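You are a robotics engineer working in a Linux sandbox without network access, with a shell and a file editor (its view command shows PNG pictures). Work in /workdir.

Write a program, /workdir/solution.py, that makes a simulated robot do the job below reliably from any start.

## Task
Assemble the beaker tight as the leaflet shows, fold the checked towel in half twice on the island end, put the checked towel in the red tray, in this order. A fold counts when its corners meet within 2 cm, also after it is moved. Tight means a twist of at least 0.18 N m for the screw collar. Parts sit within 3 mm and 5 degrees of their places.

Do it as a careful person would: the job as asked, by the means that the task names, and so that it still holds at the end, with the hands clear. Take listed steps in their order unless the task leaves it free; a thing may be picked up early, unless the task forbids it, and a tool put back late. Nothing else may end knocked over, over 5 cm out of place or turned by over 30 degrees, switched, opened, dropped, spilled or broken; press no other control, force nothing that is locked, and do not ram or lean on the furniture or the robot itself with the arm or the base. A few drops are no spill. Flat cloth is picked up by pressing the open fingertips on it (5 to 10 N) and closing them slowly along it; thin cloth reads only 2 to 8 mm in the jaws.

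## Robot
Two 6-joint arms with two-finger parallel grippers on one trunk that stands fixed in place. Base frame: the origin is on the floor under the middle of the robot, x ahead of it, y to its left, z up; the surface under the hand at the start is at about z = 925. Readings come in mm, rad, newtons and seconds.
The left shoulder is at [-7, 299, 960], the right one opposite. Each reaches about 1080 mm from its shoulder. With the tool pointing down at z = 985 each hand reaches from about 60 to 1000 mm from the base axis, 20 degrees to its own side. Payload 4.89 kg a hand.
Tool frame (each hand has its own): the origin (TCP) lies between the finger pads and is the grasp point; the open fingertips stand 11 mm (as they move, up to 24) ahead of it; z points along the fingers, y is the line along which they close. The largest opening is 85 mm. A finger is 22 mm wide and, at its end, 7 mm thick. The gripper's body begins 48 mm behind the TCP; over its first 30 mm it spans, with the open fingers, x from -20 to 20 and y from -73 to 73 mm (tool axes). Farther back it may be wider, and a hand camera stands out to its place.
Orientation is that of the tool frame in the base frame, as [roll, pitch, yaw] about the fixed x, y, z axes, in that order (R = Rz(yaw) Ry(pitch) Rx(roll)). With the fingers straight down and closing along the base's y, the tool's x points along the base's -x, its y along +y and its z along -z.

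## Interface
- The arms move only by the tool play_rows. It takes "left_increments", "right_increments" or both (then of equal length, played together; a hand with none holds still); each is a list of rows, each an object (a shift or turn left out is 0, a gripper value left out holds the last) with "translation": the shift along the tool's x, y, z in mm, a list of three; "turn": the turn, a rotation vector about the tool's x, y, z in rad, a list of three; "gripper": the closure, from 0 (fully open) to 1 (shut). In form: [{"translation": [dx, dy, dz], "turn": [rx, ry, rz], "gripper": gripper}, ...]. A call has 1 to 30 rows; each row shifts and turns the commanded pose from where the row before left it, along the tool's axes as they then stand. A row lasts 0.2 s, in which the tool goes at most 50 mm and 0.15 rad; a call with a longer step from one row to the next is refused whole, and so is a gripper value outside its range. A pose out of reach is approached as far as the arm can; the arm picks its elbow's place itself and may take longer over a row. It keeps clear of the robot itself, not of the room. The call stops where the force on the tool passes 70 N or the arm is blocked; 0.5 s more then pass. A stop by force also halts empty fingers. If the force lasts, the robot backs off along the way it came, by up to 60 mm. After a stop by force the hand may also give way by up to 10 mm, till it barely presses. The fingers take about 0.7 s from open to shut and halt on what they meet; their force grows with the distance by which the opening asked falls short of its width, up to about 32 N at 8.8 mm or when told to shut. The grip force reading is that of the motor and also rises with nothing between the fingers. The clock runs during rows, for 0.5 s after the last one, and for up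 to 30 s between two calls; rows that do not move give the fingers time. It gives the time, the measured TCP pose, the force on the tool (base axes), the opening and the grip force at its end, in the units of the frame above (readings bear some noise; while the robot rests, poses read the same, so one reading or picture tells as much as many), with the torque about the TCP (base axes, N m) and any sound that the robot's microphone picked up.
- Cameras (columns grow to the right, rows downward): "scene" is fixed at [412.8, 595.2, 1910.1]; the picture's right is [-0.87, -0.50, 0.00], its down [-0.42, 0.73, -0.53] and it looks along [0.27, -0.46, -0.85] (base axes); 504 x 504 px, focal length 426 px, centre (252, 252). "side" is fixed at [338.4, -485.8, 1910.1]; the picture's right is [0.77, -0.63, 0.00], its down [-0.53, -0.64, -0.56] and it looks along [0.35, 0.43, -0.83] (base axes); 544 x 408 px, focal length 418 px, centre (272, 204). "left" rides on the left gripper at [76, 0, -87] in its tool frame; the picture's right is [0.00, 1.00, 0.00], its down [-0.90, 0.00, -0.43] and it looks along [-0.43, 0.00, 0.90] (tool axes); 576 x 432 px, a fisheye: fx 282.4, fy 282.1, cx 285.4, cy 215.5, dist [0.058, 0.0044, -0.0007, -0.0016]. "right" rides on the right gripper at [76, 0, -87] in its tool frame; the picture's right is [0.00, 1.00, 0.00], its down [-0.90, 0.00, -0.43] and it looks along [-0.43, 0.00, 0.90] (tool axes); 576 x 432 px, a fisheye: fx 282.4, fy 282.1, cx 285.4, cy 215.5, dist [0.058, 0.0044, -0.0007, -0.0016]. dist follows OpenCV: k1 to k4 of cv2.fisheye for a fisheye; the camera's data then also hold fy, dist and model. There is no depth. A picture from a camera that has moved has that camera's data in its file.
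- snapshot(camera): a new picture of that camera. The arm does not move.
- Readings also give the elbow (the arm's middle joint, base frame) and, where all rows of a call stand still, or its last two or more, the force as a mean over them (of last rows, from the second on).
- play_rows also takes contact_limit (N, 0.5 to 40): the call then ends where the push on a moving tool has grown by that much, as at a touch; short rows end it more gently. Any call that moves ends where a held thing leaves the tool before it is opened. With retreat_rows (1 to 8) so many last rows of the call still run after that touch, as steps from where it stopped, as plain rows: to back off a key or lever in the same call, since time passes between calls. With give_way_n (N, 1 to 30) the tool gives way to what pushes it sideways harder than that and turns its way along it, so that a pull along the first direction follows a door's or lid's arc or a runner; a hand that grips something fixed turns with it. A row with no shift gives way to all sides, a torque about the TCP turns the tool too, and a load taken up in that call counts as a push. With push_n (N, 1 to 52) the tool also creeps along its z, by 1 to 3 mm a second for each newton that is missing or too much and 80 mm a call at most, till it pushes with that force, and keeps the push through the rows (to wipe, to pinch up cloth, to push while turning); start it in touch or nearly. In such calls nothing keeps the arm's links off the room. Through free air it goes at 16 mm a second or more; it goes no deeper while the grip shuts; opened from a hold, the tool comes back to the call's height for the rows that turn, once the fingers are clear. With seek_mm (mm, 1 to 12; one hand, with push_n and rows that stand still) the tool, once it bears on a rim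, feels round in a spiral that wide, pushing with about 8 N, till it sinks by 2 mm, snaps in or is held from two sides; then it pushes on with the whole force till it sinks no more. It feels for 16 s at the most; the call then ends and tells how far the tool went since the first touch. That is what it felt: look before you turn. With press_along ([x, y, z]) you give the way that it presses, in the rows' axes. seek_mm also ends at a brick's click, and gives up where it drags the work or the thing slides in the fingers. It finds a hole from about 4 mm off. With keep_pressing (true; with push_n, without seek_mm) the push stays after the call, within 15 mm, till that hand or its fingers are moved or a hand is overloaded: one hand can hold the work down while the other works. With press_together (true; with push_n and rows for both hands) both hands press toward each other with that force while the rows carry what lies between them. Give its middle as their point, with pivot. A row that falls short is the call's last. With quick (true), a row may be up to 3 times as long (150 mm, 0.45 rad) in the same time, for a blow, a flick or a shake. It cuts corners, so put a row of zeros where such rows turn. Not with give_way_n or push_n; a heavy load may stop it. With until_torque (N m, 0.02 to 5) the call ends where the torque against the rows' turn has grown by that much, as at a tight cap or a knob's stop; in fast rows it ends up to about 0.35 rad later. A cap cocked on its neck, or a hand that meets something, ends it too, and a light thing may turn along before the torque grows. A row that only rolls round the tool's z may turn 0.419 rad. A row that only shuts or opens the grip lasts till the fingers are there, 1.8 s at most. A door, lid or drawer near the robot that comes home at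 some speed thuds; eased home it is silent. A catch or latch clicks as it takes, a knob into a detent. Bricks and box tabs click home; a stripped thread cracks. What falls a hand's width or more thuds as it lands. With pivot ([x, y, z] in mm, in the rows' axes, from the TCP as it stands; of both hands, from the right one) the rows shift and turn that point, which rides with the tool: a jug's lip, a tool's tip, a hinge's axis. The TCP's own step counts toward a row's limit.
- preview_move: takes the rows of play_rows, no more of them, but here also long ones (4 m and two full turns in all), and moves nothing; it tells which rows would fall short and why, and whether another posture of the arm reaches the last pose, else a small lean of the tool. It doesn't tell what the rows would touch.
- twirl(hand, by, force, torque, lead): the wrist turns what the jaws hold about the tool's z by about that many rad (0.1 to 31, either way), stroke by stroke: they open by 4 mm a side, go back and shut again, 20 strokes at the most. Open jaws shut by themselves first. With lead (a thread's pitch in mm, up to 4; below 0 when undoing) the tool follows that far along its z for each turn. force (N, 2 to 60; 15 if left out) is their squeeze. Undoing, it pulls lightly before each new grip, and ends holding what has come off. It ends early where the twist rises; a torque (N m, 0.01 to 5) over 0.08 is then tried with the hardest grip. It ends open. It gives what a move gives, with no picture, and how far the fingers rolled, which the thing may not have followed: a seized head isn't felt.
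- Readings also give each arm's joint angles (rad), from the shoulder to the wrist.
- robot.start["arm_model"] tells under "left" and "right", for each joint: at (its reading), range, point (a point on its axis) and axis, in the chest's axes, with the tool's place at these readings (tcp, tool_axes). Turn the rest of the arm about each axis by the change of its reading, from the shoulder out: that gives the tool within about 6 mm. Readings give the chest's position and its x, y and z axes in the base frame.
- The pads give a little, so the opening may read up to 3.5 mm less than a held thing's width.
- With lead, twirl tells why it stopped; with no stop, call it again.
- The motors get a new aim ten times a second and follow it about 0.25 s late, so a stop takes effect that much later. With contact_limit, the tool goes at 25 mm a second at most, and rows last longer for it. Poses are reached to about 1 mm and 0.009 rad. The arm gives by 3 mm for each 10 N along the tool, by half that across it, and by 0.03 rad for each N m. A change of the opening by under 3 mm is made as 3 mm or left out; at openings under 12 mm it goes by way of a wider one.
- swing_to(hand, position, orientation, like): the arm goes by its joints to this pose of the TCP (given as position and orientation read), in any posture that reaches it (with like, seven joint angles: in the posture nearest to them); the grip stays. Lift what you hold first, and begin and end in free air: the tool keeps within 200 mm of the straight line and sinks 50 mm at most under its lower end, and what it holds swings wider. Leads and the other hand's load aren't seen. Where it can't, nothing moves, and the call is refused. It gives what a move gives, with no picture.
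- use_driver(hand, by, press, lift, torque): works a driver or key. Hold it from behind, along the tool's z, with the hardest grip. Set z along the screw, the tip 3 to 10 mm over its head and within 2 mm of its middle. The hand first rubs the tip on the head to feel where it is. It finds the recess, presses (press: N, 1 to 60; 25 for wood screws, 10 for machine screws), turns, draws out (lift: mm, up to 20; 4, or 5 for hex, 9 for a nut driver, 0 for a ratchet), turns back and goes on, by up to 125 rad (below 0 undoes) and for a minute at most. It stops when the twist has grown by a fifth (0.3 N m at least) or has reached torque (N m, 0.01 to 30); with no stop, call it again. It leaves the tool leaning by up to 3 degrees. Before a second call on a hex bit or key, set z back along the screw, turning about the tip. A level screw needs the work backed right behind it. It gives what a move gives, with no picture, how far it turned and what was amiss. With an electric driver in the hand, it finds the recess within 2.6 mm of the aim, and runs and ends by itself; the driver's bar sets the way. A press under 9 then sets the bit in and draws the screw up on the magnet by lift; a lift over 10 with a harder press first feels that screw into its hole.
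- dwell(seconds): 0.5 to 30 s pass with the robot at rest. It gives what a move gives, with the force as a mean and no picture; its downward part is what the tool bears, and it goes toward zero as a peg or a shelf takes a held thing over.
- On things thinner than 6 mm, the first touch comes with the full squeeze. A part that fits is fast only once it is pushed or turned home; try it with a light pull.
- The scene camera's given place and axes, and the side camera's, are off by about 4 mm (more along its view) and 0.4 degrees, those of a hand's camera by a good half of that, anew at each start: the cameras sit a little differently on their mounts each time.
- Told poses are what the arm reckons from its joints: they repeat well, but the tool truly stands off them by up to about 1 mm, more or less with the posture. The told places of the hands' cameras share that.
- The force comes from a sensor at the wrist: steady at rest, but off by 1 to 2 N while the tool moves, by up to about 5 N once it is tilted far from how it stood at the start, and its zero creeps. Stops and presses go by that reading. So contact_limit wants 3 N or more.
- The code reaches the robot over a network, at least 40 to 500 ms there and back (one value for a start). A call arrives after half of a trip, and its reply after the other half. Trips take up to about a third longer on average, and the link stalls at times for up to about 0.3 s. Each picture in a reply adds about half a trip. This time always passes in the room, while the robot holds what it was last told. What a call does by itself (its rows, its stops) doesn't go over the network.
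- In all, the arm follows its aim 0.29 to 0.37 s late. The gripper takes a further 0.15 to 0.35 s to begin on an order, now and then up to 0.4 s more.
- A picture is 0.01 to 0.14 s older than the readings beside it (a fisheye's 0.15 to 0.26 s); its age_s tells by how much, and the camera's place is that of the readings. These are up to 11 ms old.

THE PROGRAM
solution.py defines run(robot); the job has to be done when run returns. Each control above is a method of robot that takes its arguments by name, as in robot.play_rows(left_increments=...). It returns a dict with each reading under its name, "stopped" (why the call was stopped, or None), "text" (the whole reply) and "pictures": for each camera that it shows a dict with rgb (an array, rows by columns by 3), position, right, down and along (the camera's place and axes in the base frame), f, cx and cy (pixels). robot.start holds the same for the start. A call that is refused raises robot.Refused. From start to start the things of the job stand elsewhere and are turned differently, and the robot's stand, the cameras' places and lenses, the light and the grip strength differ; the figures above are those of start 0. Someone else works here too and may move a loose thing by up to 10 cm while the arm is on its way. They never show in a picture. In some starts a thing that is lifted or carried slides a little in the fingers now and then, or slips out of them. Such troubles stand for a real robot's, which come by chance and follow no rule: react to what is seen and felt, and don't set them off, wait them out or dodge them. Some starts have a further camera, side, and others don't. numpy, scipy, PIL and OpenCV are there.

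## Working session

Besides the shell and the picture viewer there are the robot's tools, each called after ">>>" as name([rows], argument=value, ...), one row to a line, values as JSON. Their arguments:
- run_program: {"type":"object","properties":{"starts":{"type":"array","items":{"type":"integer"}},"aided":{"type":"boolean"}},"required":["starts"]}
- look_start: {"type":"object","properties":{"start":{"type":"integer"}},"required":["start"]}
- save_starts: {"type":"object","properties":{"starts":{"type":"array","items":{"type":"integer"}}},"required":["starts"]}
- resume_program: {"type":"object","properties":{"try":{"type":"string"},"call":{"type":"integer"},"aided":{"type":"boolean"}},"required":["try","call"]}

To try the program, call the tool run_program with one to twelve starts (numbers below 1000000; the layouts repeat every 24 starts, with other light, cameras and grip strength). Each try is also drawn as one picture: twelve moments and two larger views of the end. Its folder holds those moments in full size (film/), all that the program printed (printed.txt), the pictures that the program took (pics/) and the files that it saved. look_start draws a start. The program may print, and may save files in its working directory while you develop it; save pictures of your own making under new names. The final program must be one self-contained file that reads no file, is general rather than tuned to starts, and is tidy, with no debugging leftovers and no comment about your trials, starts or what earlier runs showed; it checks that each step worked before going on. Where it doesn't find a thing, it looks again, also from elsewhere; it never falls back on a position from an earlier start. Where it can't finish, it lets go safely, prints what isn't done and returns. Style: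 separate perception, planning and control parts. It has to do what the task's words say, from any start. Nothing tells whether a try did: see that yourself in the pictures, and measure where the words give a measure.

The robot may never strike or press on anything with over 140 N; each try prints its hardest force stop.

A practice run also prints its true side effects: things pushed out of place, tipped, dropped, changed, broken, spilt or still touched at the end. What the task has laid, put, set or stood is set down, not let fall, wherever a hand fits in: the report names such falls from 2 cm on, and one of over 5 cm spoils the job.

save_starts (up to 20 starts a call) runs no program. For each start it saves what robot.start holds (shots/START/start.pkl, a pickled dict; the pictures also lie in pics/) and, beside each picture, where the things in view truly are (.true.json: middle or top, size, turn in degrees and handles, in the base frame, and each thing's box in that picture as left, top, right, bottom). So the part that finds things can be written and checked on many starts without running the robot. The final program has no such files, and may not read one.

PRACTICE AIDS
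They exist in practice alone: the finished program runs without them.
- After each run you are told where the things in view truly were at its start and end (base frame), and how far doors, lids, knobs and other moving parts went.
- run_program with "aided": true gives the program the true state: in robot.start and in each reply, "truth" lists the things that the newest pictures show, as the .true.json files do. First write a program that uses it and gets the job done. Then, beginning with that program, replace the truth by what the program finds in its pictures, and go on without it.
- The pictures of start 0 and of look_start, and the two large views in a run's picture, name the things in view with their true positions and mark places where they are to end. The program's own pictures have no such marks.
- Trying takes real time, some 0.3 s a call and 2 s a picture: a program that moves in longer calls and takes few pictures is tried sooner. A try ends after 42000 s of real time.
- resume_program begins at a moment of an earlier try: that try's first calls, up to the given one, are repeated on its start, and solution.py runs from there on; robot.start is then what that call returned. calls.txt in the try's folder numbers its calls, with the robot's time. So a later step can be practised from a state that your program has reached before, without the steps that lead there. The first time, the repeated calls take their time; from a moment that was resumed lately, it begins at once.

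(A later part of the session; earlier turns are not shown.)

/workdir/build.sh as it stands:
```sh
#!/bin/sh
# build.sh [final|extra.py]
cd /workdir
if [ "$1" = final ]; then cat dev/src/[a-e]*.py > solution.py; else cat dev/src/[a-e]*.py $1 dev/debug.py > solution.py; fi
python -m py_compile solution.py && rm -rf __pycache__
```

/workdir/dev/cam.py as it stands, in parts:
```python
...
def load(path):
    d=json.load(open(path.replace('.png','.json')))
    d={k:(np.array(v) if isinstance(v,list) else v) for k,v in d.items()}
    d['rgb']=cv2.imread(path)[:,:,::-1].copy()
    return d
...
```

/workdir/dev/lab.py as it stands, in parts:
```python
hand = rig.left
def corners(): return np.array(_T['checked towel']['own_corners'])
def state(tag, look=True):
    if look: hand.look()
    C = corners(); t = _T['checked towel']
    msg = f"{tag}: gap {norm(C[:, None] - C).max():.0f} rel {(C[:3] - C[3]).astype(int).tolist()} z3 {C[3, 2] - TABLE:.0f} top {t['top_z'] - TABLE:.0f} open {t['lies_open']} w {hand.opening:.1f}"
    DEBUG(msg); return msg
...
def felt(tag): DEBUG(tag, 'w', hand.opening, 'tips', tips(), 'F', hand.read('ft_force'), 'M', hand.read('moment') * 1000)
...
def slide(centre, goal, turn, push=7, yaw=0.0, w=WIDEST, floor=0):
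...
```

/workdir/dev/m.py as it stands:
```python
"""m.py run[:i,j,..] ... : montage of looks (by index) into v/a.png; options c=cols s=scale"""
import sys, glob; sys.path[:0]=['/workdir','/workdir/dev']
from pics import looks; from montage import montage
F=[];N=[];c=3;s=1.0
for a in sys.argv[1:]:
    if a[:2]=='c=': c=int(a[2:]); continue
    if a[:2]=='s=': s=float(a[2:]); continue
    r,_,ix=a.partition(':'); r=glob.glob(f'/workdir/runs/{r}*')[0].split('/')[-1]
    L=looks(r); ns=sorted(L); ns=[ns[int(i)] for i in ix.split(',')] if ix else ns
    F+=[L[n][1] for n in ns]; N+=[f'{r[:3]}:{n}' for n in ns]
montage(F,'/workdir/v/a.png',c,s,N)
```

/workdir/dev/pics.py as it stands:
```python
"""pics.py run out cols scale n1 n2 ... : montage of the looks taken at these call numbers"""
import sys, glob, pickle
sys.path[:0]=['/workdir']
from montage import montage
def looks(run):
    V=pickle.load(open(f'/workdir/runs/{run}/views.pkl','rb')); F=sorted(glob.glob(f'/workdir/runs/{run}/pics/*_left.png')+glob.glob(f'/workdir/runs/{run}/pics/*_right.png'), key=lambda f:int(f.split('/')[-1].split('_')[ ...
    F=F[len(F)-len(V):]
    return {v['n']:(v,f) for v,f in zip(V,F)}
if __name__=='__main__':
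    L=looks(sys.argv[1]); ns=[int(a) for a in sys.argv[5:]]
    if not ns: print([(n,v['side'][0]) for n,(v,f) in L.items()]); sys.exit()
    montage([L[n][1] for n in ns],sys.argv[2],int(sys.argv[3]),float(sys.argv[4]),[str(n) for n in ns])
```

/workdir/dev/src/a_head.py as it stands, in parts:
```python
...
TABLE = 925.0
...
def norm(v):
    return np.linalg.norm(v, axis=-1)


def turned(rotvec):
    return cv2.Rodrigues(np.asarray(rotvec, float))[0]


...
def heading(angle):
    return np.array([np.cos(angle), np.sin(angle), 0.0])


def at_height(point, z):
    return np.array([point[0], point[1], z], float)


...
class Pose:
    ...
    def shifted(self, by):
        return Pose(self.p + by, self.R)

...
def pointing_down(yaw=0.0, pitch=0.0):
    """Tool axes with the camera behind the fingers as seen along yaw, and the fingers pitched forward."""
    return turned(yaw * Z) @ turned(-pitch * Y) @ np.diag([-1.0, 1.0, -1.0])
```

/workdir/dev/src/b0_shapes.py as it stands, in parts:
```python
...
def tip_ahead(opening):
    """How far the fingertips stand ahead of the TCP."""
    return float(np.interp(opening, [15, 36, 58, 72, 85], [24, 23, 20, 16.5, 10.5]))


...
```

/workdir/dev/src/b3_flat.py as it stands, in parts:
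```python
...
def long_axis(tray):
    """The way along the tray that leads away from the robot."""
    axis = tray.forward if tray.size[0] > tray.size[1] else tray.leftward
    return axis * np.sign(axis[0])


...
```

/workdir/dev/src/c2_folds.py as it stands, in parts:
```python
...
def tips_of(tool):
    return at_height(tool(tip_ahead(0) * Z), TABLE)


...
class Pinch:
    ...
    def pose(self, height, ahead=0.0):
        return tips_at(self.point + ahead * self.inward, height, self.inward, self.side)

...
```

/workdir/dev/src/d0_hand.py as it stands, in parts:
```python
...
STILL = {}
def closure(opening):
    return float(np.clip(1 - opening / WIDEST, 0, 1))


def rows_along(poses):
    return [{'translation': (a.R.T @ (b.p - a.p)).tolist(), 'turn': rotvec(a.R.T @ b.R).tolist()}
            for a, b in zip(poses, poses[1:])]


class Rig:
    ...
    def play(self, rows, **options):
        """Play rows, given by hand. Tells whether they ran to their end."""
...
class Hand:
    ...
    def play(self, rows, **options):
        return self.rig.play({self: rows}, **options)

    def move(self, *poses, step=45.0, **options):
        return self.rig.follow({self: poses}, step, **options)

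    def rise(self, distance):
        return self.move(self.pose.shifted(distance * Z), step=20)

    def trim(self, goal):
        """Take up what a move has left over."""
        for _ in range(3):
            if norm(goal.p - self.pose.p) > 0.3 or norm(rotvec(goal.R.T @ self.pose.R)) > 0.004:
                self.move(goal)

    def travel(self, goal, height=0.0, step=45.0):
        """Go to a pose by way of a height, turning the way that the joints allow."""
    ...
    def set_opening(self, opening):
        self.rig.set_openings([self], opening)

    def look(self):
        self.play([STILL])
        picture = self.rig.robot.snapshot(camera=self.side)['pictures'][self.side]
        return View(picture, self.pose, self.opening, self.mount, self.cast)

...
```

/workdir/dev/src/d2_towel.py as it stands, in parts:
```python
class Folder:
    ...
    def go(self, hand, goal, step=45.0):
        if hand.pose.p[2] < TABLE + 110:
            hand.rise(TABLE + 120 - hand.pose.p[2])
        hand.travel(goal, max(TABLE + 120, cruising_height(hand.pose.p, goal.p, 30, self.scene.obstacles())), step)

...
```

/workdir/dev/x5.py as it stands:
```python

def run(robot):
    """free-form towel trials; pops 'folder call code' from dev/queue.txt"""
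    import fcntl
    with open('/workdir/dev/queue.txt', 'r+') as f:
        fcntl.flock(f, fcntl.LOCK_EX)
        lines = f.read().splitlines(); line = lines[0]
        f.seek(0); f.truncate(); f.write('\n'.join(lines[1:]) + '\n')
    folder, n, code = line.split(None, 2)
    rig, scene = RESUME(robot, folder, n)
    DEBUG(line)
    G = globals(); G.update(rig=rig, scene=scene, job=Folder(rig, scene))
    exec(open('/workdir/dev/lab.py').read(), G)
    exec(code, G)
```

View /workdir/start0/pics/000_scene.png

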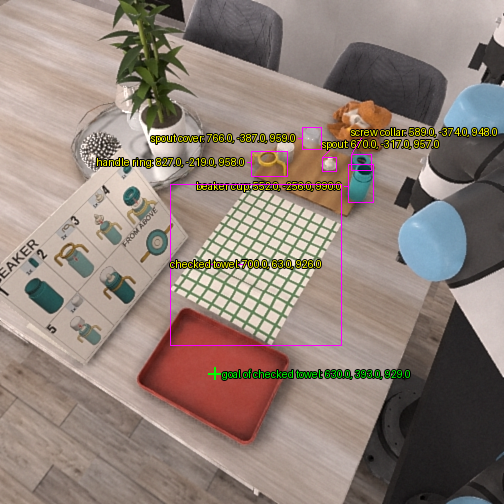

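```bash
cd /workdir; cat dev/src/b1_view.py dev/src/b2_parts.py
```

```text
# ======================================================================================================
# Perception
# ======================================================================================================


def ramp(values, low, high):
    return np.clip((values - low) / (high - low), 0, 1)


def sample(image, uv):
    """The image's values at pixel places of any array shape."""
    flat = np.asarray(uv, np.float32).reshape(-1, 2)
    padded = np.vstack([flat, np.zeros((-len(flat) % 512, 2), np.float32)]).reshape(-1, 512, 2)
    values = cv2.remap(image, padded, None, cv2.INTER_LINEAR, borderMode=cv2.BORDER_REPLICATE)
    return values.reshape((-1,) + image.shape[2:])[:len(flat)].reshape(uv.shape[:-1] + image.shape[2:])


class View:
    """A picture of a hand camera. Colours are taken relative to that of the island's top."""

    def __init__(self, picture, tool, opening, mount=None, cast=None):
        u, _, vt = np.linalg.svd(np.array([picture['right'], picture['down'], picture['along']], float).T)
        self.tool, self.carried = tool, []
        self.camera = Pose(np.array(picture['position'], float), u @ vt) if mount is None else tool @ mount
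        self.focal = np.array([picture['f'], picture['fy']])
        self.centre = np.array([picture['cx'], picture['cy']])
        self.bend = np.r_[np.array(picture['dist'])[::-1], 1]
        self.rgb = cv2.GaussianBlur(np.asarray(picture['rgb'], np.float32), (0, 0), 0.7) + 4
        self.size = self.rgb.shape[:2]
        rows, columns = np.indices(self.size)
        margin = np.minimum.reduce([rows, columns, self.size[0] - 1 - rows, self.size[1] - 1 - columns]) < 4
        fingers = cv2.dilate(self.mask([self.tool(piece) for piece in gripper_pieces(opening)]), np.ones((7, 7)))
        self.free = (fingers == 0) & ~margin & (np.hypot(columns - self.centre[0], rows - self.centre[1]) < 300)
        self.cast = self.top_colour() if cast is None else cast
        logs = np.log(self.rgb / self.cast)
        self.red, self.blue = logs[..., 0] - logs[..., 1], logs[..., 2] - logs[..., 1]
        plain = self.free & (np.hypot(self.red, self.blue) < 0.05) & (np.abs(logs[..., 1]) < 0.5)
        self.light = logs[..., 1] - (np.median(logs[..., 1][plain]) if plain.sum() > 2000 else 0)
        r, g, b = np.moveaxis(self.rgb / self.cast, 2, 0)
        self.colour = np.dstack([0.5 * g, 1.5 * (r - g), 1.5 * (b - g)]).astype(np.float32)
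        self._tints = {}

    def top_colour(self):
        """The commonest dull colour near the middle of the picture."""
        middle = np.s_[20:240, 120:-120]
        pixels = self.rgb[middle][self.free[middle]]
        chroma = np.log(pixels[:, [0, 2]] / pixels[:, [1]])
        dull = (norm(chroma - [0.05, -0.05]) < 0.2) & (pixels.max(axis=1) < 250) & (pixels[:, 1] > 70)
        near = norm(chroma - np.median(chroma[dull], axis=0)) < 0.05
        return np.median(pixels[dull & near], axis=0)

    def project(self, points):
        local = (points - self.camera.p) @ self.camera.R
        off = np.hypot(local[..., 0], local[..., 1]) + 1e-9
        angle = np.minimum(np.arctan2(off, local[..., 2]), 1.5)
        return self.centre + self.focal * local[..., :2] * (angle * np.polyval(self.bend, angle ** 2) / off)[..., None]

    def mask(self, pieces):
        image = np.zeros(self.size, np.uint8)
        for piece in pieces:
            cv2.fillConvexPoly(image, cv2.convexHull(np.int32(np.round(16 * self.project(piece)))), 1, shift=4)
        return image

    def tint(self, name):
        """A map that rises by 1 or more from the background to a thing of that colour."""
        if name not in self._tints:
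            self._tints[name] = np.float32(TINTS[name](self.red, self.blue, self.light))
        return self._tints[name]

    def sees(self, hidden=()):
        """1 where the picture shows the room; 0 at the fingers and at the given (shape, pose) pairs."""
        covered = self.mask([pose(piece) for shape, pose in hidden for piece in shape.pieces])
        return np.float32(self.free & (cv2.dilate(covered, np.ones((5, 5))) == 0))


TINTS = {
    'teal': lambda red, blue, light: 2 * ramp(blue - red, 0.2, 0.8) * ramp(blue, -0.15, -0.05),
    'yellow': lambda red, blue, light: 2 * ramp(-blue - 1.5 * np.abs(red - 0.05), 0.2, 0.7),
    'white': lambda red, blue, light: -np.hypot(np.hypot(red, blue) / 0.08, np.minimum(light - 0.35, 0) / 0.12),
    'clear': lambda red, blue, light: -np.hypot(np.hypot(red + 0.06, blue - 0.07) / 0.025, (light - 0.15) / 0.12),
    'light': lambda red, blue, light: light / 0.25,
}


@dataclass
class Outline:
    """Points on a thing's edge as a view shows it, with the picture's direction out of the thing."""
    points: np.ndarray
    uv: np.ndarray
    outward: np.ndarray

    def only(self, keep):
        return Outline(self.points[keep], self.uv[keep], self.outward[keep])


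def marked_edges(view, points, along, outward):
    uv = view.project(points)
    normal = unit(view.project(points + along) - uv) @ [[0, 1], [-1, 0]]
    flip = np.sign(np.sum(normal * (view.project(points + outward) - uv), axis=1))
    return Outline(points, uv, normal * flip[:, None])


def outline(view, shape, pose, spacing=3.0):
    """The silhouette of a shape, with a point about every so many pixels."""
    hulls, points, normals = [], [], []
    for piece in shape.pieces:
        corners = pose(piece)
        uv = view.project(corners)
        order = cv2.convexHull(np.float32(uv), returnPoints=False)[:, 0]
        corners, uv = corners[order], uv[order]
        hulls.append(uv)
        sides = np.roll(uv, -1, axis=0) - uv
        run = np.r_[0, np.cumsum(norm(sides))]
        stops = np.arange((0.618 * len(hulls)) % 1 * spacing, run[-1], spacing)
        k = np.searchsorted(run, stops, side='right') - 1
        share = ((stops - run[k]) / norm(sides[k]))[:, None]
        points.append(corners[k] + share * (np.roll(corners, -1, axis=0)[k] - corners[k]))
        normals.append(unit(sides[k]) @ [[0, -1], [1, 0]])
    points, normals = np.vstack(points), np.vstack(normals)
    edge = Outline(points, view.project(points), normals)
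    origin = np.vstack(hulls).min(axis=0) - 3
    canvas = np.zeros(np.int32(3 * (np.vstack(hulls).max(axis=0) - origin + 3))[::-1], np.uint8)
    for hull in hulls:
        cv2.fillConvexPoly(canvas, np.int32(np.round(48 * (hull - origin))), 1, shift=4)
    outside = [sample(canvas, 3 * (edge.uv + gap * normals - origin)) == 0 for gap in (0.7, 2.0)]
    return edge.only(outside[0] & outside[1])


def hole_rim(view, shape, pose):
    rim = circle(shape.hole, 0, 24)
    facing = pose.axis @ unit(view.camera.p - pose.p) > 0.3
    edge = marked_edges(view, pose(rim), unit(np.cross(Z, rim)) @ pose.R.T, -unit(rim) @ pose.R.T)
    return edge.only(np.full(len(rim), facing))


def edge_offsets(view, tint, seen, edge, reach):
    """For each outline point: how far out the picture's edge lies (pixels), how sure that is, and if it can be seen."""
    steps = np.arange(-int(4 * reach) - 5, int(4 * reach) + 6) / 2
    lines = edge.uv[:, None] + steps[:, None] * edge.outward[:, None]
    colour, tints, clear = sample(view.colour, lines), sample(tint, lines), sample(seen, lines)
    slope = norm(colour[:, 2:] - colour[:, :-2])[:, 1:-1]
    fall = np.tanh(np.maximum(tints[:, :-6] - tints[:, 6:], 0)) * (clear[:, 3:-3] > 0.5)
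    before, here, after = slope[:, :-2], slope[:, 1:-1], slope[:, 2:]
    merit = fall * ((here > before) & (here >= after)) * here ** 0.4 * np.exp(-0.5 * (steps[3:-3] / reach) ** 2)
    pick = np.arange(len(merit)), merit.argmax(axis=1)
    bulge = before[pick] - 2 * here[pick] + after[pick] - 1e-9
    offset = steps[3:-3][pick[1]] + np.clip(0.25 * (before[pick] - after[pick]) / bulge, -0.5, 0.5)
    return offset, fall[pick] * (merit[pick] > 0), clear[:, len(steps) // 2] > 0.5


def align(edges_of, pose, spread, reaches, pivot=None):
    """Move a pose till the edges that edges_of(pose) lists lie on those of the pictures.

    edges_of gives (view, tint, seen, outline) tuples. spread holds the doubt about the given pose: three shifts
    and three turns along its own axes. Returns the pose and the share of its edges that the pictures confirm.
    """
    start, change, support = pose, np.zeros(6), 0.0
    pivot = np.zeros(3) if pivot is None else pivot
    for reach in reaches:
        normal, pull, found, count = np.diag(1 / np.square(spread)), -change / np.square(spread), 0.0, 0.0
        for view, tint, seen, edge in edges_of(pose):
            if len(edge.uv) == 0:
                continue
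            offset, sure, visible = edge_offsets(view, tint, seen, edge, reach)
            shift = np.stack([np.sum((view.project(edge.points + d) - edge.uv) * edge.outward, axis=1)
                              for d in start.R.T], axis=1)
            slopes = np.c_[shift, np.cross((edge.points - pose(pivot)) @ start.R, shift)]
            weight = sure * visible / (1 + (offset / (0.6 * reach)) ** 2) ** 2 / (0.7 * reach) ** 2
            normal = normal + slopes.T @ (slopes * weight[:, None])
            pull = pull + slopes.T @ (weight * offset)
            found += np.sum(sure * visible * np.exp(-0.5 * (offset / 0.9) ** 2))
            count += visible.sum() + 0.1 * (~visible).sum()
        change = change + np.linalg.solve(normal, pull)
        R = turned(change[3:])
        pose, support = start @ Pose(change[:3] + pivot - R @ pivot, R), found / (count + 5)
    return pose, support


def calibrate(view):
    """The hand camera's pose in the tool frame, from where it shows the open finger pads."""
    gap, run = WIDEST / 2, np.linspace(-24, 4, 15)
    marks = []
    for side in (-1, 1):
        marks += [((-10.6, side * gap, z), Z, X) for z in run]
        marks += [((x, side * gap, 10.3), X, -Z) for x in np.linspace(-6, 6, 9)]
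        marks += [((11.4, side * (gap + 1.2), z), Z, -side * Y) for z in run]
        marks += [((11.4, side * (gap + 6.5), z), Z, side * Y) for z in run[:10]]
        marks += [((11.4, side * (gap + y), -26.8), Y, -Z) for y in np.linspace(2.5, 5.5, 5)]
    points, along, darker = (np.array(column, float) for column in zip(*marks))
    tint, everywhere = view.tint('light'), np.ones(view.size, np.float32)

    def edges_of(tool):
        return [(view, tint, everywhere, marked_edges(view, tool(points), along @ tool.R.T, darker @ tool.R.T))]

    def contrast(shift):
        edge = edges_of(view.tool.shifted(view.camera.R @ shift))[0][3]
        return np.tanh(sample(tint, edge.uv - 2 * edge.outward) - sample(tint, edge.uv + 2 * edge.outward)).mean()

    shifts = box(np.arange(-6, 6.1, 1.5), np.arange(-6, 6.1, 1.5), np.arange(-15, 15.1, 3))
    tool = view.tool.shifted(view.camera.R @ max(shifts, key=contrast))
    lens = (view.tool.inverse() @ view.camera).p
    tool, support = align(edges_of, tool, [3, 3, 3, 0.003, 0.003, 0.003], (3, 2, 1.5, 1, 1, 1), lens)
    return tool.inverse() @ view.camera, support


def edges_in(view, shape, pose, spacing=3.0):
    edge = outline(view, shape, pose, spacing)
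    if not shape.hole:
        return edge
    rim = hole_rim(view, shape, pose)
    return Outline(*(np.vstack(pair) for pair in zip(vars(edge).values(), vars(rim).values())))


def grid(centre, radius, step):
    run = np.arange(-(radius // step), radius // step + 1) * step
    return box(run, run, [0]) + centre


def peaks(scores, places, count, apart):
    """The indices of the best places, no two of them close together."""
    scores, best = scores.copy(), []
    while len(best) < count and scores.max() > 0:
        best.append(scores.argmax())
        scores[norm(places - places[best[-1]]) < apart] = 0
    return best


class Finder:
    """Finds the pose of one shape in a set of views; what the other known things cover is left out."""

    def __init__(self, shape, views, others=()):
        self.shape = shape
        self.sights = [(view, view.tint(shape.tint),
                        view.sees([*others, *(load for load in view.carried if load[0] is not shape)])) for view in views]

    def scan(self, R, places):
        """For each place of the shape's origin: how much more like the shape it looks just inside than outside."""
        middle = places.mean(axis=0)
        total, seen_share = np.zeros(len(places)), np.zeros(len(places))
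        for view, tint, seen in self.sights:
            ahead = (middle - view.camera.p) @ view.camera.R
            if ahead[2] < 0.3 * norm(ahead):
                continue
            scale = view.focal[0] / norm(ahead)
            edge = outline(view, self.shape, Pose(middle, R), (5 if self.shape.round else 8) * scale)
            uv = view.project(np.float32(edge.points) + np.float32(places - middle)[:, None])
            gap = np.float32(2.5 * scale * edge.outward)
            visible = sample(seen, uv)
            total += np.mean(visible * np.tanh(sample(tint, uv - gap) - sample(tint, uv + gap)), axis=1)
            seen_share += visible.mean(axis=1)
        return total / (seen_share + 0.2 * len(self.sights))

    def refine(self, pose, shift=6.0, turn=0.25, reaches=(4, 3, 2, 1.5, 1, 1)):
        spread = np.r_[np.broadcast_to(shift, 3), np.broadcast_to(turn, 3)]
        return align(lambda at: [(*sight, edges_in(sight[0], self.shape, at)) for sight in self.sights],
                     pose, spread, reaches, self.shape.middle)

    def settled(self, pose):
        """Refine a pose; a round thing that stands nearly upright is taken to stand upright."""
        pose, support = self.refine(pose)
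        if self.shape.round and angle_between(pose.axis, Z) < 0.13:
            upright = Pose(pose(self.shape.middle) - self.shape.middle)
            return self.refine(upright, 3.0, 1e-4, (2, 1, 1))
        return pose, support

    def postures(self):
        for tilt in np.radians(self.shape.tilts):
            if self.shape.round:
                count = 1 if abs(np.sin(tilt)) < 0.01 else 8 if tilt < 1 else 16
                turns = np.linspace(0, 2 * np.pi, count, endpoint=False)
            else:
                turns = np.arange(0, np.pi if abs(np.sin(tilt)) < 0.01 else 2 * np.pi, np.pi / 14)
            yield from (turned(turn * Z) @ turned(tilt * X) for turn in turns)

    def likely_places(self, centre, radius, floors):
        """A few places on the island where the shape's middle may be."""
        if self.shape.tint in ('teal', 'yellow'):
            places = np.vstack([grid(at_height(centre, z), radius + 40, 5) for z in floors[0] + np.arange(10, 90, 15)])
            looks = [(sample(cv2.GaussianBlur(tint * seen, (0, 0), 2), uv), sample(seen, uv))
                     for view, tint, seen in self.sights for uv in [view.project(places)]]
            hits, visible = np.moveaxis(np.array(looks), 1, 0)
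            agreed = np.where(visible > 0.5, hits, 2).min(axis=0) * (visible.sum(axis=0) > min(1.5, len(hits) - 0.5))
            side = int(np.sqrt(len(places) / 6))
            scores = ndimage.gaussian_filter(agreed.reshape(6, side, side).max(axis=0), 2 if self.shape.round else 5)
            places = places[:side * side]
            return places[peaks(scores.ravel() - 0.25 * scores.max() - 0.01, places, 3, 45)]
        tiles = grid(at_height(centre, self.shape.height), radius + 55, 114)
        places = [grid(tile + floor * Z, 56, 3.5) for tile in tiles for floor in floors]
        scores, places = np.concatenate([self.scan(np.eye(3), tile) for tile in places]), np.vstack(places)
        return places[peaks(scores, places, 5, 25)]

    def search(self, centre, radius, floors):
        """The best pose within about that radius, for a shape that rests at one of the given heights."""
        guesses = []
        for spot in self.likely_places(centre, radius, floors):
            for R in self.postures():
                lift = -(self.shape.points @ R[2]).min() * Z - at_height(R @ self.shape.middle, 0)
                around = (12, 3) if self.shape.round else (28, 4)
                places = np.vstack([grid(at_height(spot, floor) + lift, *around) for floor in floors])
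                scores = self.scan(R, places)
                guesses.append((scores.max(), Pose(places[scores.argmax()], R)))
        guesses.sort(key=lambda guess: -guess[0])
        fits = [self.settled(pose) for _, pose in guesses[:4]]
        return max(fits, key=lambda fit: fit[1], default=(None, 0.0))

    def follow(self, pose):
        """The pose of a shape that should still be about where it was."""
        places = grid(pose.p, 8, 2)
        return self.settled(Pose(places[self.scan(pose.R, places).argmax()], pose.R))

    def support(self, pose):
        return self.refine(pose, 1e-3, 1e-5, (1.5,))[1]

    def refine_held(self, pose, tool):
        """The pose of a thing between the pads: it can only have slid and swung in their plane."""
        offset = Pose(pose(self.shape.middle), tool.R).inverse() @ pose
        play = 1e-4 if self.shape.round else 0.05

        def fit(slide, swing, doubt):
            guess = tool @ Pose(np.zeros(3), turned(swing * Y)) @ tool.inverse() @ pose.shifted(-slide * Z)
            centre, support = align(lambda at: [(*sight, edges_in(sight[0], self.shape, at @ offset)) for sight in self.sights],
                                    guess @ offset.inverse(), [2, 1, 2, play, doubt, play], (5, 3, 2, 1.5, 1, 1))
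            return centre @ offset, support

        plain = fit(0, 0, play)
        if plain[1] > 0.55:
            return plain
        other = max((fit(slide, swing, 0.06) for slide in (0, 5, 10) for swing in (0, -0.15, 0.15, -0.3, 0.3)),
                    key=lambda found: found[1])
        return other if other[1] > plain[1] + 0.18 else plain
```

```bash
cd /workdir
cat >> dev/lab.py <<'E'
def by_tip(tip, yaw, tilt, w, upper=1):
    """upper fingertip (upper=1) or the middle (0) at a place; closing in the vertical plane"""
    R = pointing_down(yaw, tilt) @ turned(-np.pi / 2 * Z)
    s = np.sign(R[:, 1] @ heading(yaw))
    return Pose(np.array(tip, float) - R @ [0, upper * s * w / 2, tip_ahead(w)], R)
def faces(xe, y, tilt=55, w=70, high=7, yaw=0.0):
    tilt = np.radians(tilt)
    U = lambda x, z, o=w: by_tip([xe + x, y, TABLE + z], yaw, tilt, o)
    hand.set_opening(w); job.go(hand, U(-30, 130)); hand.move(U(-40, 35), step=15); state('before')
    hand.move(U(-3, 30), step=8); hand.trim(U(-3, 28)); hand.move(U(-3, high), step=6); felt('astride'); state('astride')
    ws = np.r_[np.linspace(w, 12, int((w - 12) / 5) + 1), 5]
    rows = [dict(row, gripper=closure(o if o > 6 else 0)) for row, o in zip(rows_along([U(-3, high, o) for o in ws]), ws[1:])]
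    hand.play(rows + [STILL] * 3); hand.set_opening(0); felt('shut'); return state('shut')
def deliver(hold, far, tilt=55, end_tilt=35, low=8, yaw0=0.0, opening=16, hang_tilt=20):
    """hold: inset of the tips from the corner (along long, along short)"""
    me = tips_of(hand.pose); trail = far - me; h = norm(trail)
    P = lambda p, z, t, yaw: by_tip(at_height(p, TABLE + z), yaw, np.radians(t), 0, 0)
    hand.move(P(me, 30, tilt, yaw0), step=8); state('30')
    hand.move(*[P(me + a * trail, z * h, t, yaw0) for a, z, t in ((0.3, 0.62, 40), (0.7, 1.0, hang_tilt), (0.85, 1.3, hang_tilt))], step=12); s1 = state('hang')
    if norm(corners()[:, None] - corners()).max() > 70: print(s1); return
    tray = scene.tray; a = long_axis(tray); b = np.cross(Z, a); T = at_height(tray.centre, TABLE)
    end = T - (105 - hold[0]) * a + (75 - hold[1]) * b; lay = (210 - hold[0]) * a - (150 - hold[1]) * b
    yaw = yaw0 + np.arctan2(lay[1], lay[0]) - np.arctan2(trail[1], trail[0])
    hand.travel(P(end + lay, 1.3 * h, hang_tilt, yaw), 0, 15); state('over')
    hand.move(*[P(end + s * lay, 4 + z * h, t, yaw) for s, z, t in ((1, 1.05, hang_tilt), (0.845, 0.92, hang_tilt), (0.44, 0.62, end_tilt), (0.1, 0.27, end_tilt))], P(end, 4 + low, end_tilt, yaw), step=10); felt('laid'); state('laid')
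    hand.set_opening(opening); state('open')
    hand.move(hand.pose.shifted(-45 * hand.pose.axis), step=6); state('drawn')
    hand.rise(100); print(s1[:9], '|', state('end'), 'corner off', (corners()[3] - (T - 105 * a + 75 * b))[:2])
def diag(xe=275, over=40, y=0, **k):
    hand.look(); c = at_height(corners()[3], TABLE) + [105, -75, 0]; t = np.arctan2(75, 105)
    slide(c, np.array([xe + 129 - over, y, TABLE]), t, yaw=np.pi / 2 - 0.6); s0 = state('at edge'); C = corners().mean(0)
    print(s0[:50], '|', faces(xe, C[1])[:70])
    inset = xe - 3 - corners()[3][0] if 0 else over - 3
    deliver(inset * np.array([105, 75]) / 129, np.array([xe + 258 - over, y, TABLE]), **k)
def straight(xe=275, over=32, y=20, **k):
    hand.look(); c = at_height(corners()[3], TABLE) + [105, -75, 0]
    slide(c, np.array([xe + 105 - over, y - 75, TABLE]), 0, yaw=np.pi / 2); s0 = state('at edge'); C = corners().mean(0)
    print(s0[:50], '|', faces(xe, C[1] - 16)[:70])
    deliver((over - 3, 16), np.array([xe + 210 - over, y - 150, TABLE]), **k)
E
printf '026_start0 130 diag()\n026_start0 130 straight()\n' > dev/queue.txt; ./build.sh dev/x5.py; python -c "
import pickle;print(pickle.load(open('runs/026_start0/check.pkl','rb')).keys())"
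```

```text
dict_keys([17, 45, 57, 86, 110])
```

>>> resume_program(try="051_start0", call=130, aided=true)

```text
start 0: the program ran to its end; ended at 335 s after 52 calls; force stops 0; side effects: none; picture: runs/052_start0/film.png
truly, at the start (base frame, mm): beaker cup middle [552.0, -256.0, 990.0], turned 13.0 degrees; handle ring middle [827.0, -219.0, 958.0], turned -179.0 degrees; spout middle [670.0, -317.0, 957.0], turned 119.0 degrees; screw collar middle [589.0, -374.0, 948.0], turned -77.0 degrees; spout cover middle [766.0, -387.0, 959.0], turned -73.0 degrees; checked towel middle [700.0, 63.0, 926.0], its own corners [[551.0, 267.0, 926.0], [550.0, -144.0, 926.0], [850.0, -144.0, 926.0], [848.0, 267.0, 926.0]], 100% lying open; island end top [640.0, -62.0, 925.0], turned -90.0 degrees; tray top [630.0, 393.0, 929.0], turned -87.0 degrees
truly, at the end (base frame, mm): beaker cup middle [436.0, -402.0, 978.0], turned 13.0 degrees; handle ring middle [827.0, -219.0, 958.0], turned -179.0 degrees; spout middle [670.0, -317.0, 957.0], turned 119.0 degrees; screw collar middle [589.0, -374.0, 948.0], turned -77.0 degrees; spout cover middle [766.0, -387.0, 959.0], turned -73.0 degrees; checked towel middle [609.0, 390.0, 932.0], its own corners [[515.0, 463.0, 931.0], [516.0, 460.0, 933.0], [519.0, 458.0, 936.0], [520.0, 465.0, 930.0]], 26% lying open; island end top [640.0, -62.0, 925.0], turned -90.0 degrees; tray top [628.0, 394.0, 929.0], turned -87.0 degrees; red tray middle [628.0, 394.0, 942.0], turned -87.0 degrees; orange t-shirt middle [661.0, -539.0, 955.0], its own corners (two of the hem, then the upper outer ends) [[629.0, -550.0, 934.0], [655.0, -557.0, 926.0], [719.0, -625.0, 926.0], [634.0, -439.0, 927.0]],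 the middle of its top edge [705.0, -522.0, 927.0], 21% lying open
at edge: gap 21 rel [[1, -2, 3], [1, -6, 5], [3, - | shut: gap 11 rel [[-7, -1, 6], [-8, -2, 7], [-5, -2, 7]] z3 17 top 24 
hang: gap | end: gap 9 rel [[-5, -2, 1], [-4, -5, 3], [-1, -7, 6]] z3 5 top 19 open 0.26 w 15.6 corner off [ 2.8 10.8]
```

```bash
cd /workdir; cat dev/queue.txt; ls runs | tail -n 3; cut -c1-200 runs/052_start0/log.txt; python dev/m.py 052 c=4 s=0.6
```

```text
026_start0 130 straight()
050_start0
051_start0
052_start0
 130  252.3 026_start0 130 diag()
 136  262.4 on w 85.20 tips (3.80, 3.60) F [-1.1  0.8  5.5] M [ 70. 110. -10.]
 137  265.6 slid w 85.50 tips (3.70, 3.30) F [-0.3  2.3  6.8] M [ 10. -10. -20.]
 139  266.6 slid: gap 21 rel [[1, -2, 3], [1, -6, 6], [3, -6, 20]] z3 -13 top 18 open 0.27 w 85.5
 142  270.1 at edge: gap 21 rel [[1, -2, 3], [1, -6, 5], [3, -5, 20]] z3 -13 top 18 open 0.27 w 85.2
 147  279.1 before: gap 21 rel [[1, -2, 3], [1, -6, 5], [3, -5, 20]] z3 -13 top 18 open 0.27 w 69.9
 152  286.7 astride w 69.90 tips (7.10, -50.30) F [ 3.7  0.  -0.8] M [ 30. 270. -40.]
 154  287.7 astride: gap 21 rel [[1, -2, 3], [1, -6, 5], [3, -5, 20]] z3 -13 top 18 open 0.27 w 69.9
 156  292.5 shut w 4.80 tips (7.90, 3.90) F [ 4.5 -0.3  3.5] M [ 20. -10. -30.]
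 158  293.4 shut: gap 11 rel [[-7, -1, 6], [-8, -2, 7], [-5, -2, 7]] z3 17 top 24 open 0.26 w 4.8
 161  296.3 30: gap 10 rel [[-7, 0, 6], [-7, -2, 7], [-5, -2, 7]] z3 40 top 47 open 0.26 w 4.5
 165  305.1 hang: gap 10 rel [[-2, 0, 8], [-2, -2, 10], [0, -2, 7]] z3 309 top 319 open 0.09 w 4.5
 169  314.3 over: gap 10 rel [[-3, 0, 8], [-3, -2, 9], [-2, -3, 7]] z3 309 top 318 open 0.09 w 4.5
 171  324.2 laid w 4.80 tips (14.80, 12.00) F [ 2.6 -0.4  3.1] M [-220.   70. -150.]
 173  325.1 laid: gap 10 rel [[-4, 2, 8], [-5, 0, 9], [-3, -1, 8]] z3 30 top 39 open 0.25 w 4.8
 176  328.0 open: gap 11 rel [[-4, 1, 9], [-4, 0, 10], [-2, -1, 10]] z3 31 top 41 open 0.26 w 15.6
 179  331.8 drawn: gap 9 rel [[-5, -2, 1], [-4, -5, 3], [-1, -7, 6]] z3 5 top 19 open 0.26 w 15.6
 182  334.8 end: gap 9 rel [[-5, -2, 1], [-4, -5, 3], [-1, -7, 6]] z3 5 top 19 open 0.26 w 15.6
 182  334.8 end; real s 409.40
```

View /workdir/v/a.png

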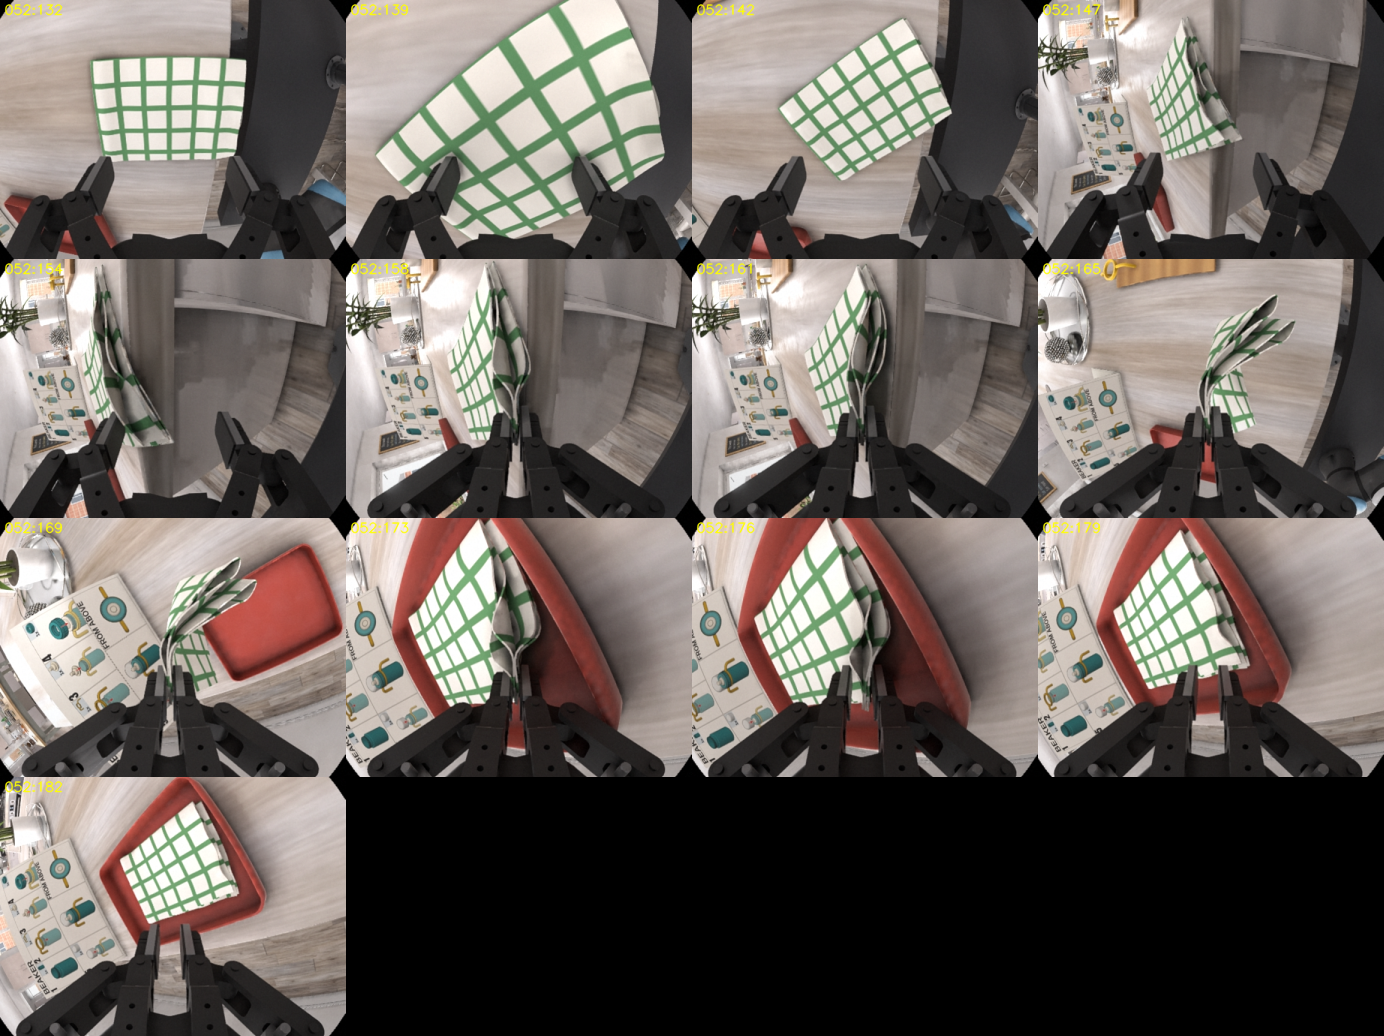

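```bash
cd /workdir; for r in runs/026_* runs/038_*; do echo "== $r"; awk '/survey folds 1/{f=1} f&&/pinch|carry/{printf "%s %s | ", $3, ($3=="pinch"?$5:$4)} /survey folds (2|None)/{if(f){print ""; getline; print "    ", $0; exit}}' $r/log.txt | cut -c1-210; done; diff <(sed -n '/^class Pinch/,/^def rising/p;/    def pinch/,/    def let_go/p' runs/038_start9/solution.py) /dev/null | cut -c3-
```

```text
== runs/026_start0
== runs/026_start10
== runs/026_start2
== runs/026_start3
== runs/026_start4
== runs/026_start5
== runs/026_start6
== runs/026_start9
== runs/038_start11
pinch 6.40 | carry 5.50 | carry 5.50 | carry 5.50 | carry 6.00 | 
      177  335.2     true [649, 161, 926] [[1, -2, 1], [0, 5, 2], [-1, -19, 6]] d03 2 d12 24 max 24 top 948.0
== runs/038_start13
pinch 8.30 | carry 3.20 | carry 3.20 | carry 3.20 | carry 3.50 | 
      109  203.1     true [643, 199, 926] [[-2, -1, 3], [3, 4, 6], [-25, -76, 41]] d03 4 d12 92 max 92 top 967.0
== runs/038_start2
pinch 6.70 | carry 6.70 | carry 6.70 | carry 6.70 | carry 6.70 | 
      134  266.3     true [588, 262, 926] [[1, 3, 2], [4, 13, 2], [1, 10, 8]] d03 4 d12 7 max 14 top 945.0
== runs/038_start3
pinch 6.40 | carry 6.40 | carry 6.40 | carry 6.40 | carry 6.40 | 
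      111  223.8     true [663, 246, 926] [[2, 2, 2], [1, 2, 3], [-1, -1, 6]] d03 3 d12 5 max 6 top 943.0
== runs/038_start5
pinch 6.50 | carry 6.50 | carry 6.50 | carry 6.50 | carry 6.50 | 
      128  262.2     true [616, 44, 926] [[0, 0, 2], [1, 4, 3], [2, 1, 5]] d03 2 d12 4 max 5 top 941.0
== runs/038_start9
pinch 7.20 | carry 7.20 | carry 7.20 | carry 7.20 | carry 7.20 | 
      116  239.2     true [573, 218, 926] [[-3, 1, 1], [1, 2, 3], [0, 2, 7]] d03 3 d12 4 max 7 top 941.0
54d0
class Pinch:
    """Where a hand takes the towel: by an edge, so far along it from a corner, with the outer finger just outside.

    across and along are the ways of the two edges from that corner. A slant turns the fingers from across to along.
    """
    corner: np.ndarray
    across: np.ndarray
    along: np.ndarray
    inset: float
    side: int
    opening: float
    slant: float = 0.0

    @property
    def inward(self):
        return np.cos(self.slant) * self.across + np.sin(self.slant) * self.along

    @property
    def draw(self):
        """How far from the edge the fingers meet; they draw the towel out by as much."""
        return self.opening / 2 - 3

    @property
    def point(self):
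        return self.corner + self.inset * self.along + self.draw * self.inward

    def pose(self, height, ahead=0.0, lean=0.0):
        return tips_at(self.point + ahead * self.inward, height, self.inward, self.side, lean)


def rising(length):
    def pinch(self, pinches, height, force=8):
        """Press the open fingertips on the towel's edge and close them slowly along it."""
        rig = self.rig
        for hand, pinch in pinches.items():
            hand.set_opening(pinch.opening)
            self.go(hand, pinch.pose(100, lean=self.LEAN))
        rig.follow({hand: [pinch.pose(height + 25, lean=self.LEAN)] for hand, pinch in pinches.items()}, 20)
        for hand, pinch in pinches.items():
            seen = find_corner([hand.look()], pinch.corner, (pinch.across, pinch.along), (100, 130))
            if seen is None:
                raise Trouble('the towel is not where it was')
            pinch.corner = seen if pinch.slant else seen + (pinch.corner - seen) @ pinch.along * pinch.along
        rig.follow({hand: [pinch.pose(rise - tip_ahead(0) + tip_ahead(pinch.opening), lean=self.LEAN)
                           for rise in (height + 15, height)] for hand, pinch in pinches.items()}, 8)
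        rig.play({hand: [STILL] * 4 for hand in pinches}, push_n=force)
        for _ in range(3):
            count = int(max(hand.opening for hand in pinches) / 6) + 4
            if rig.play({hand: [{'gripper': share} for share in np.linspace(closure(hand.opening), 1, count)[1:]]
                         + [STILL] * 2 for hand in pinches}, push_n=force):
                break
        rig.set_openings(pinches, 0)

    def let_go(self, strokes, opening):
```

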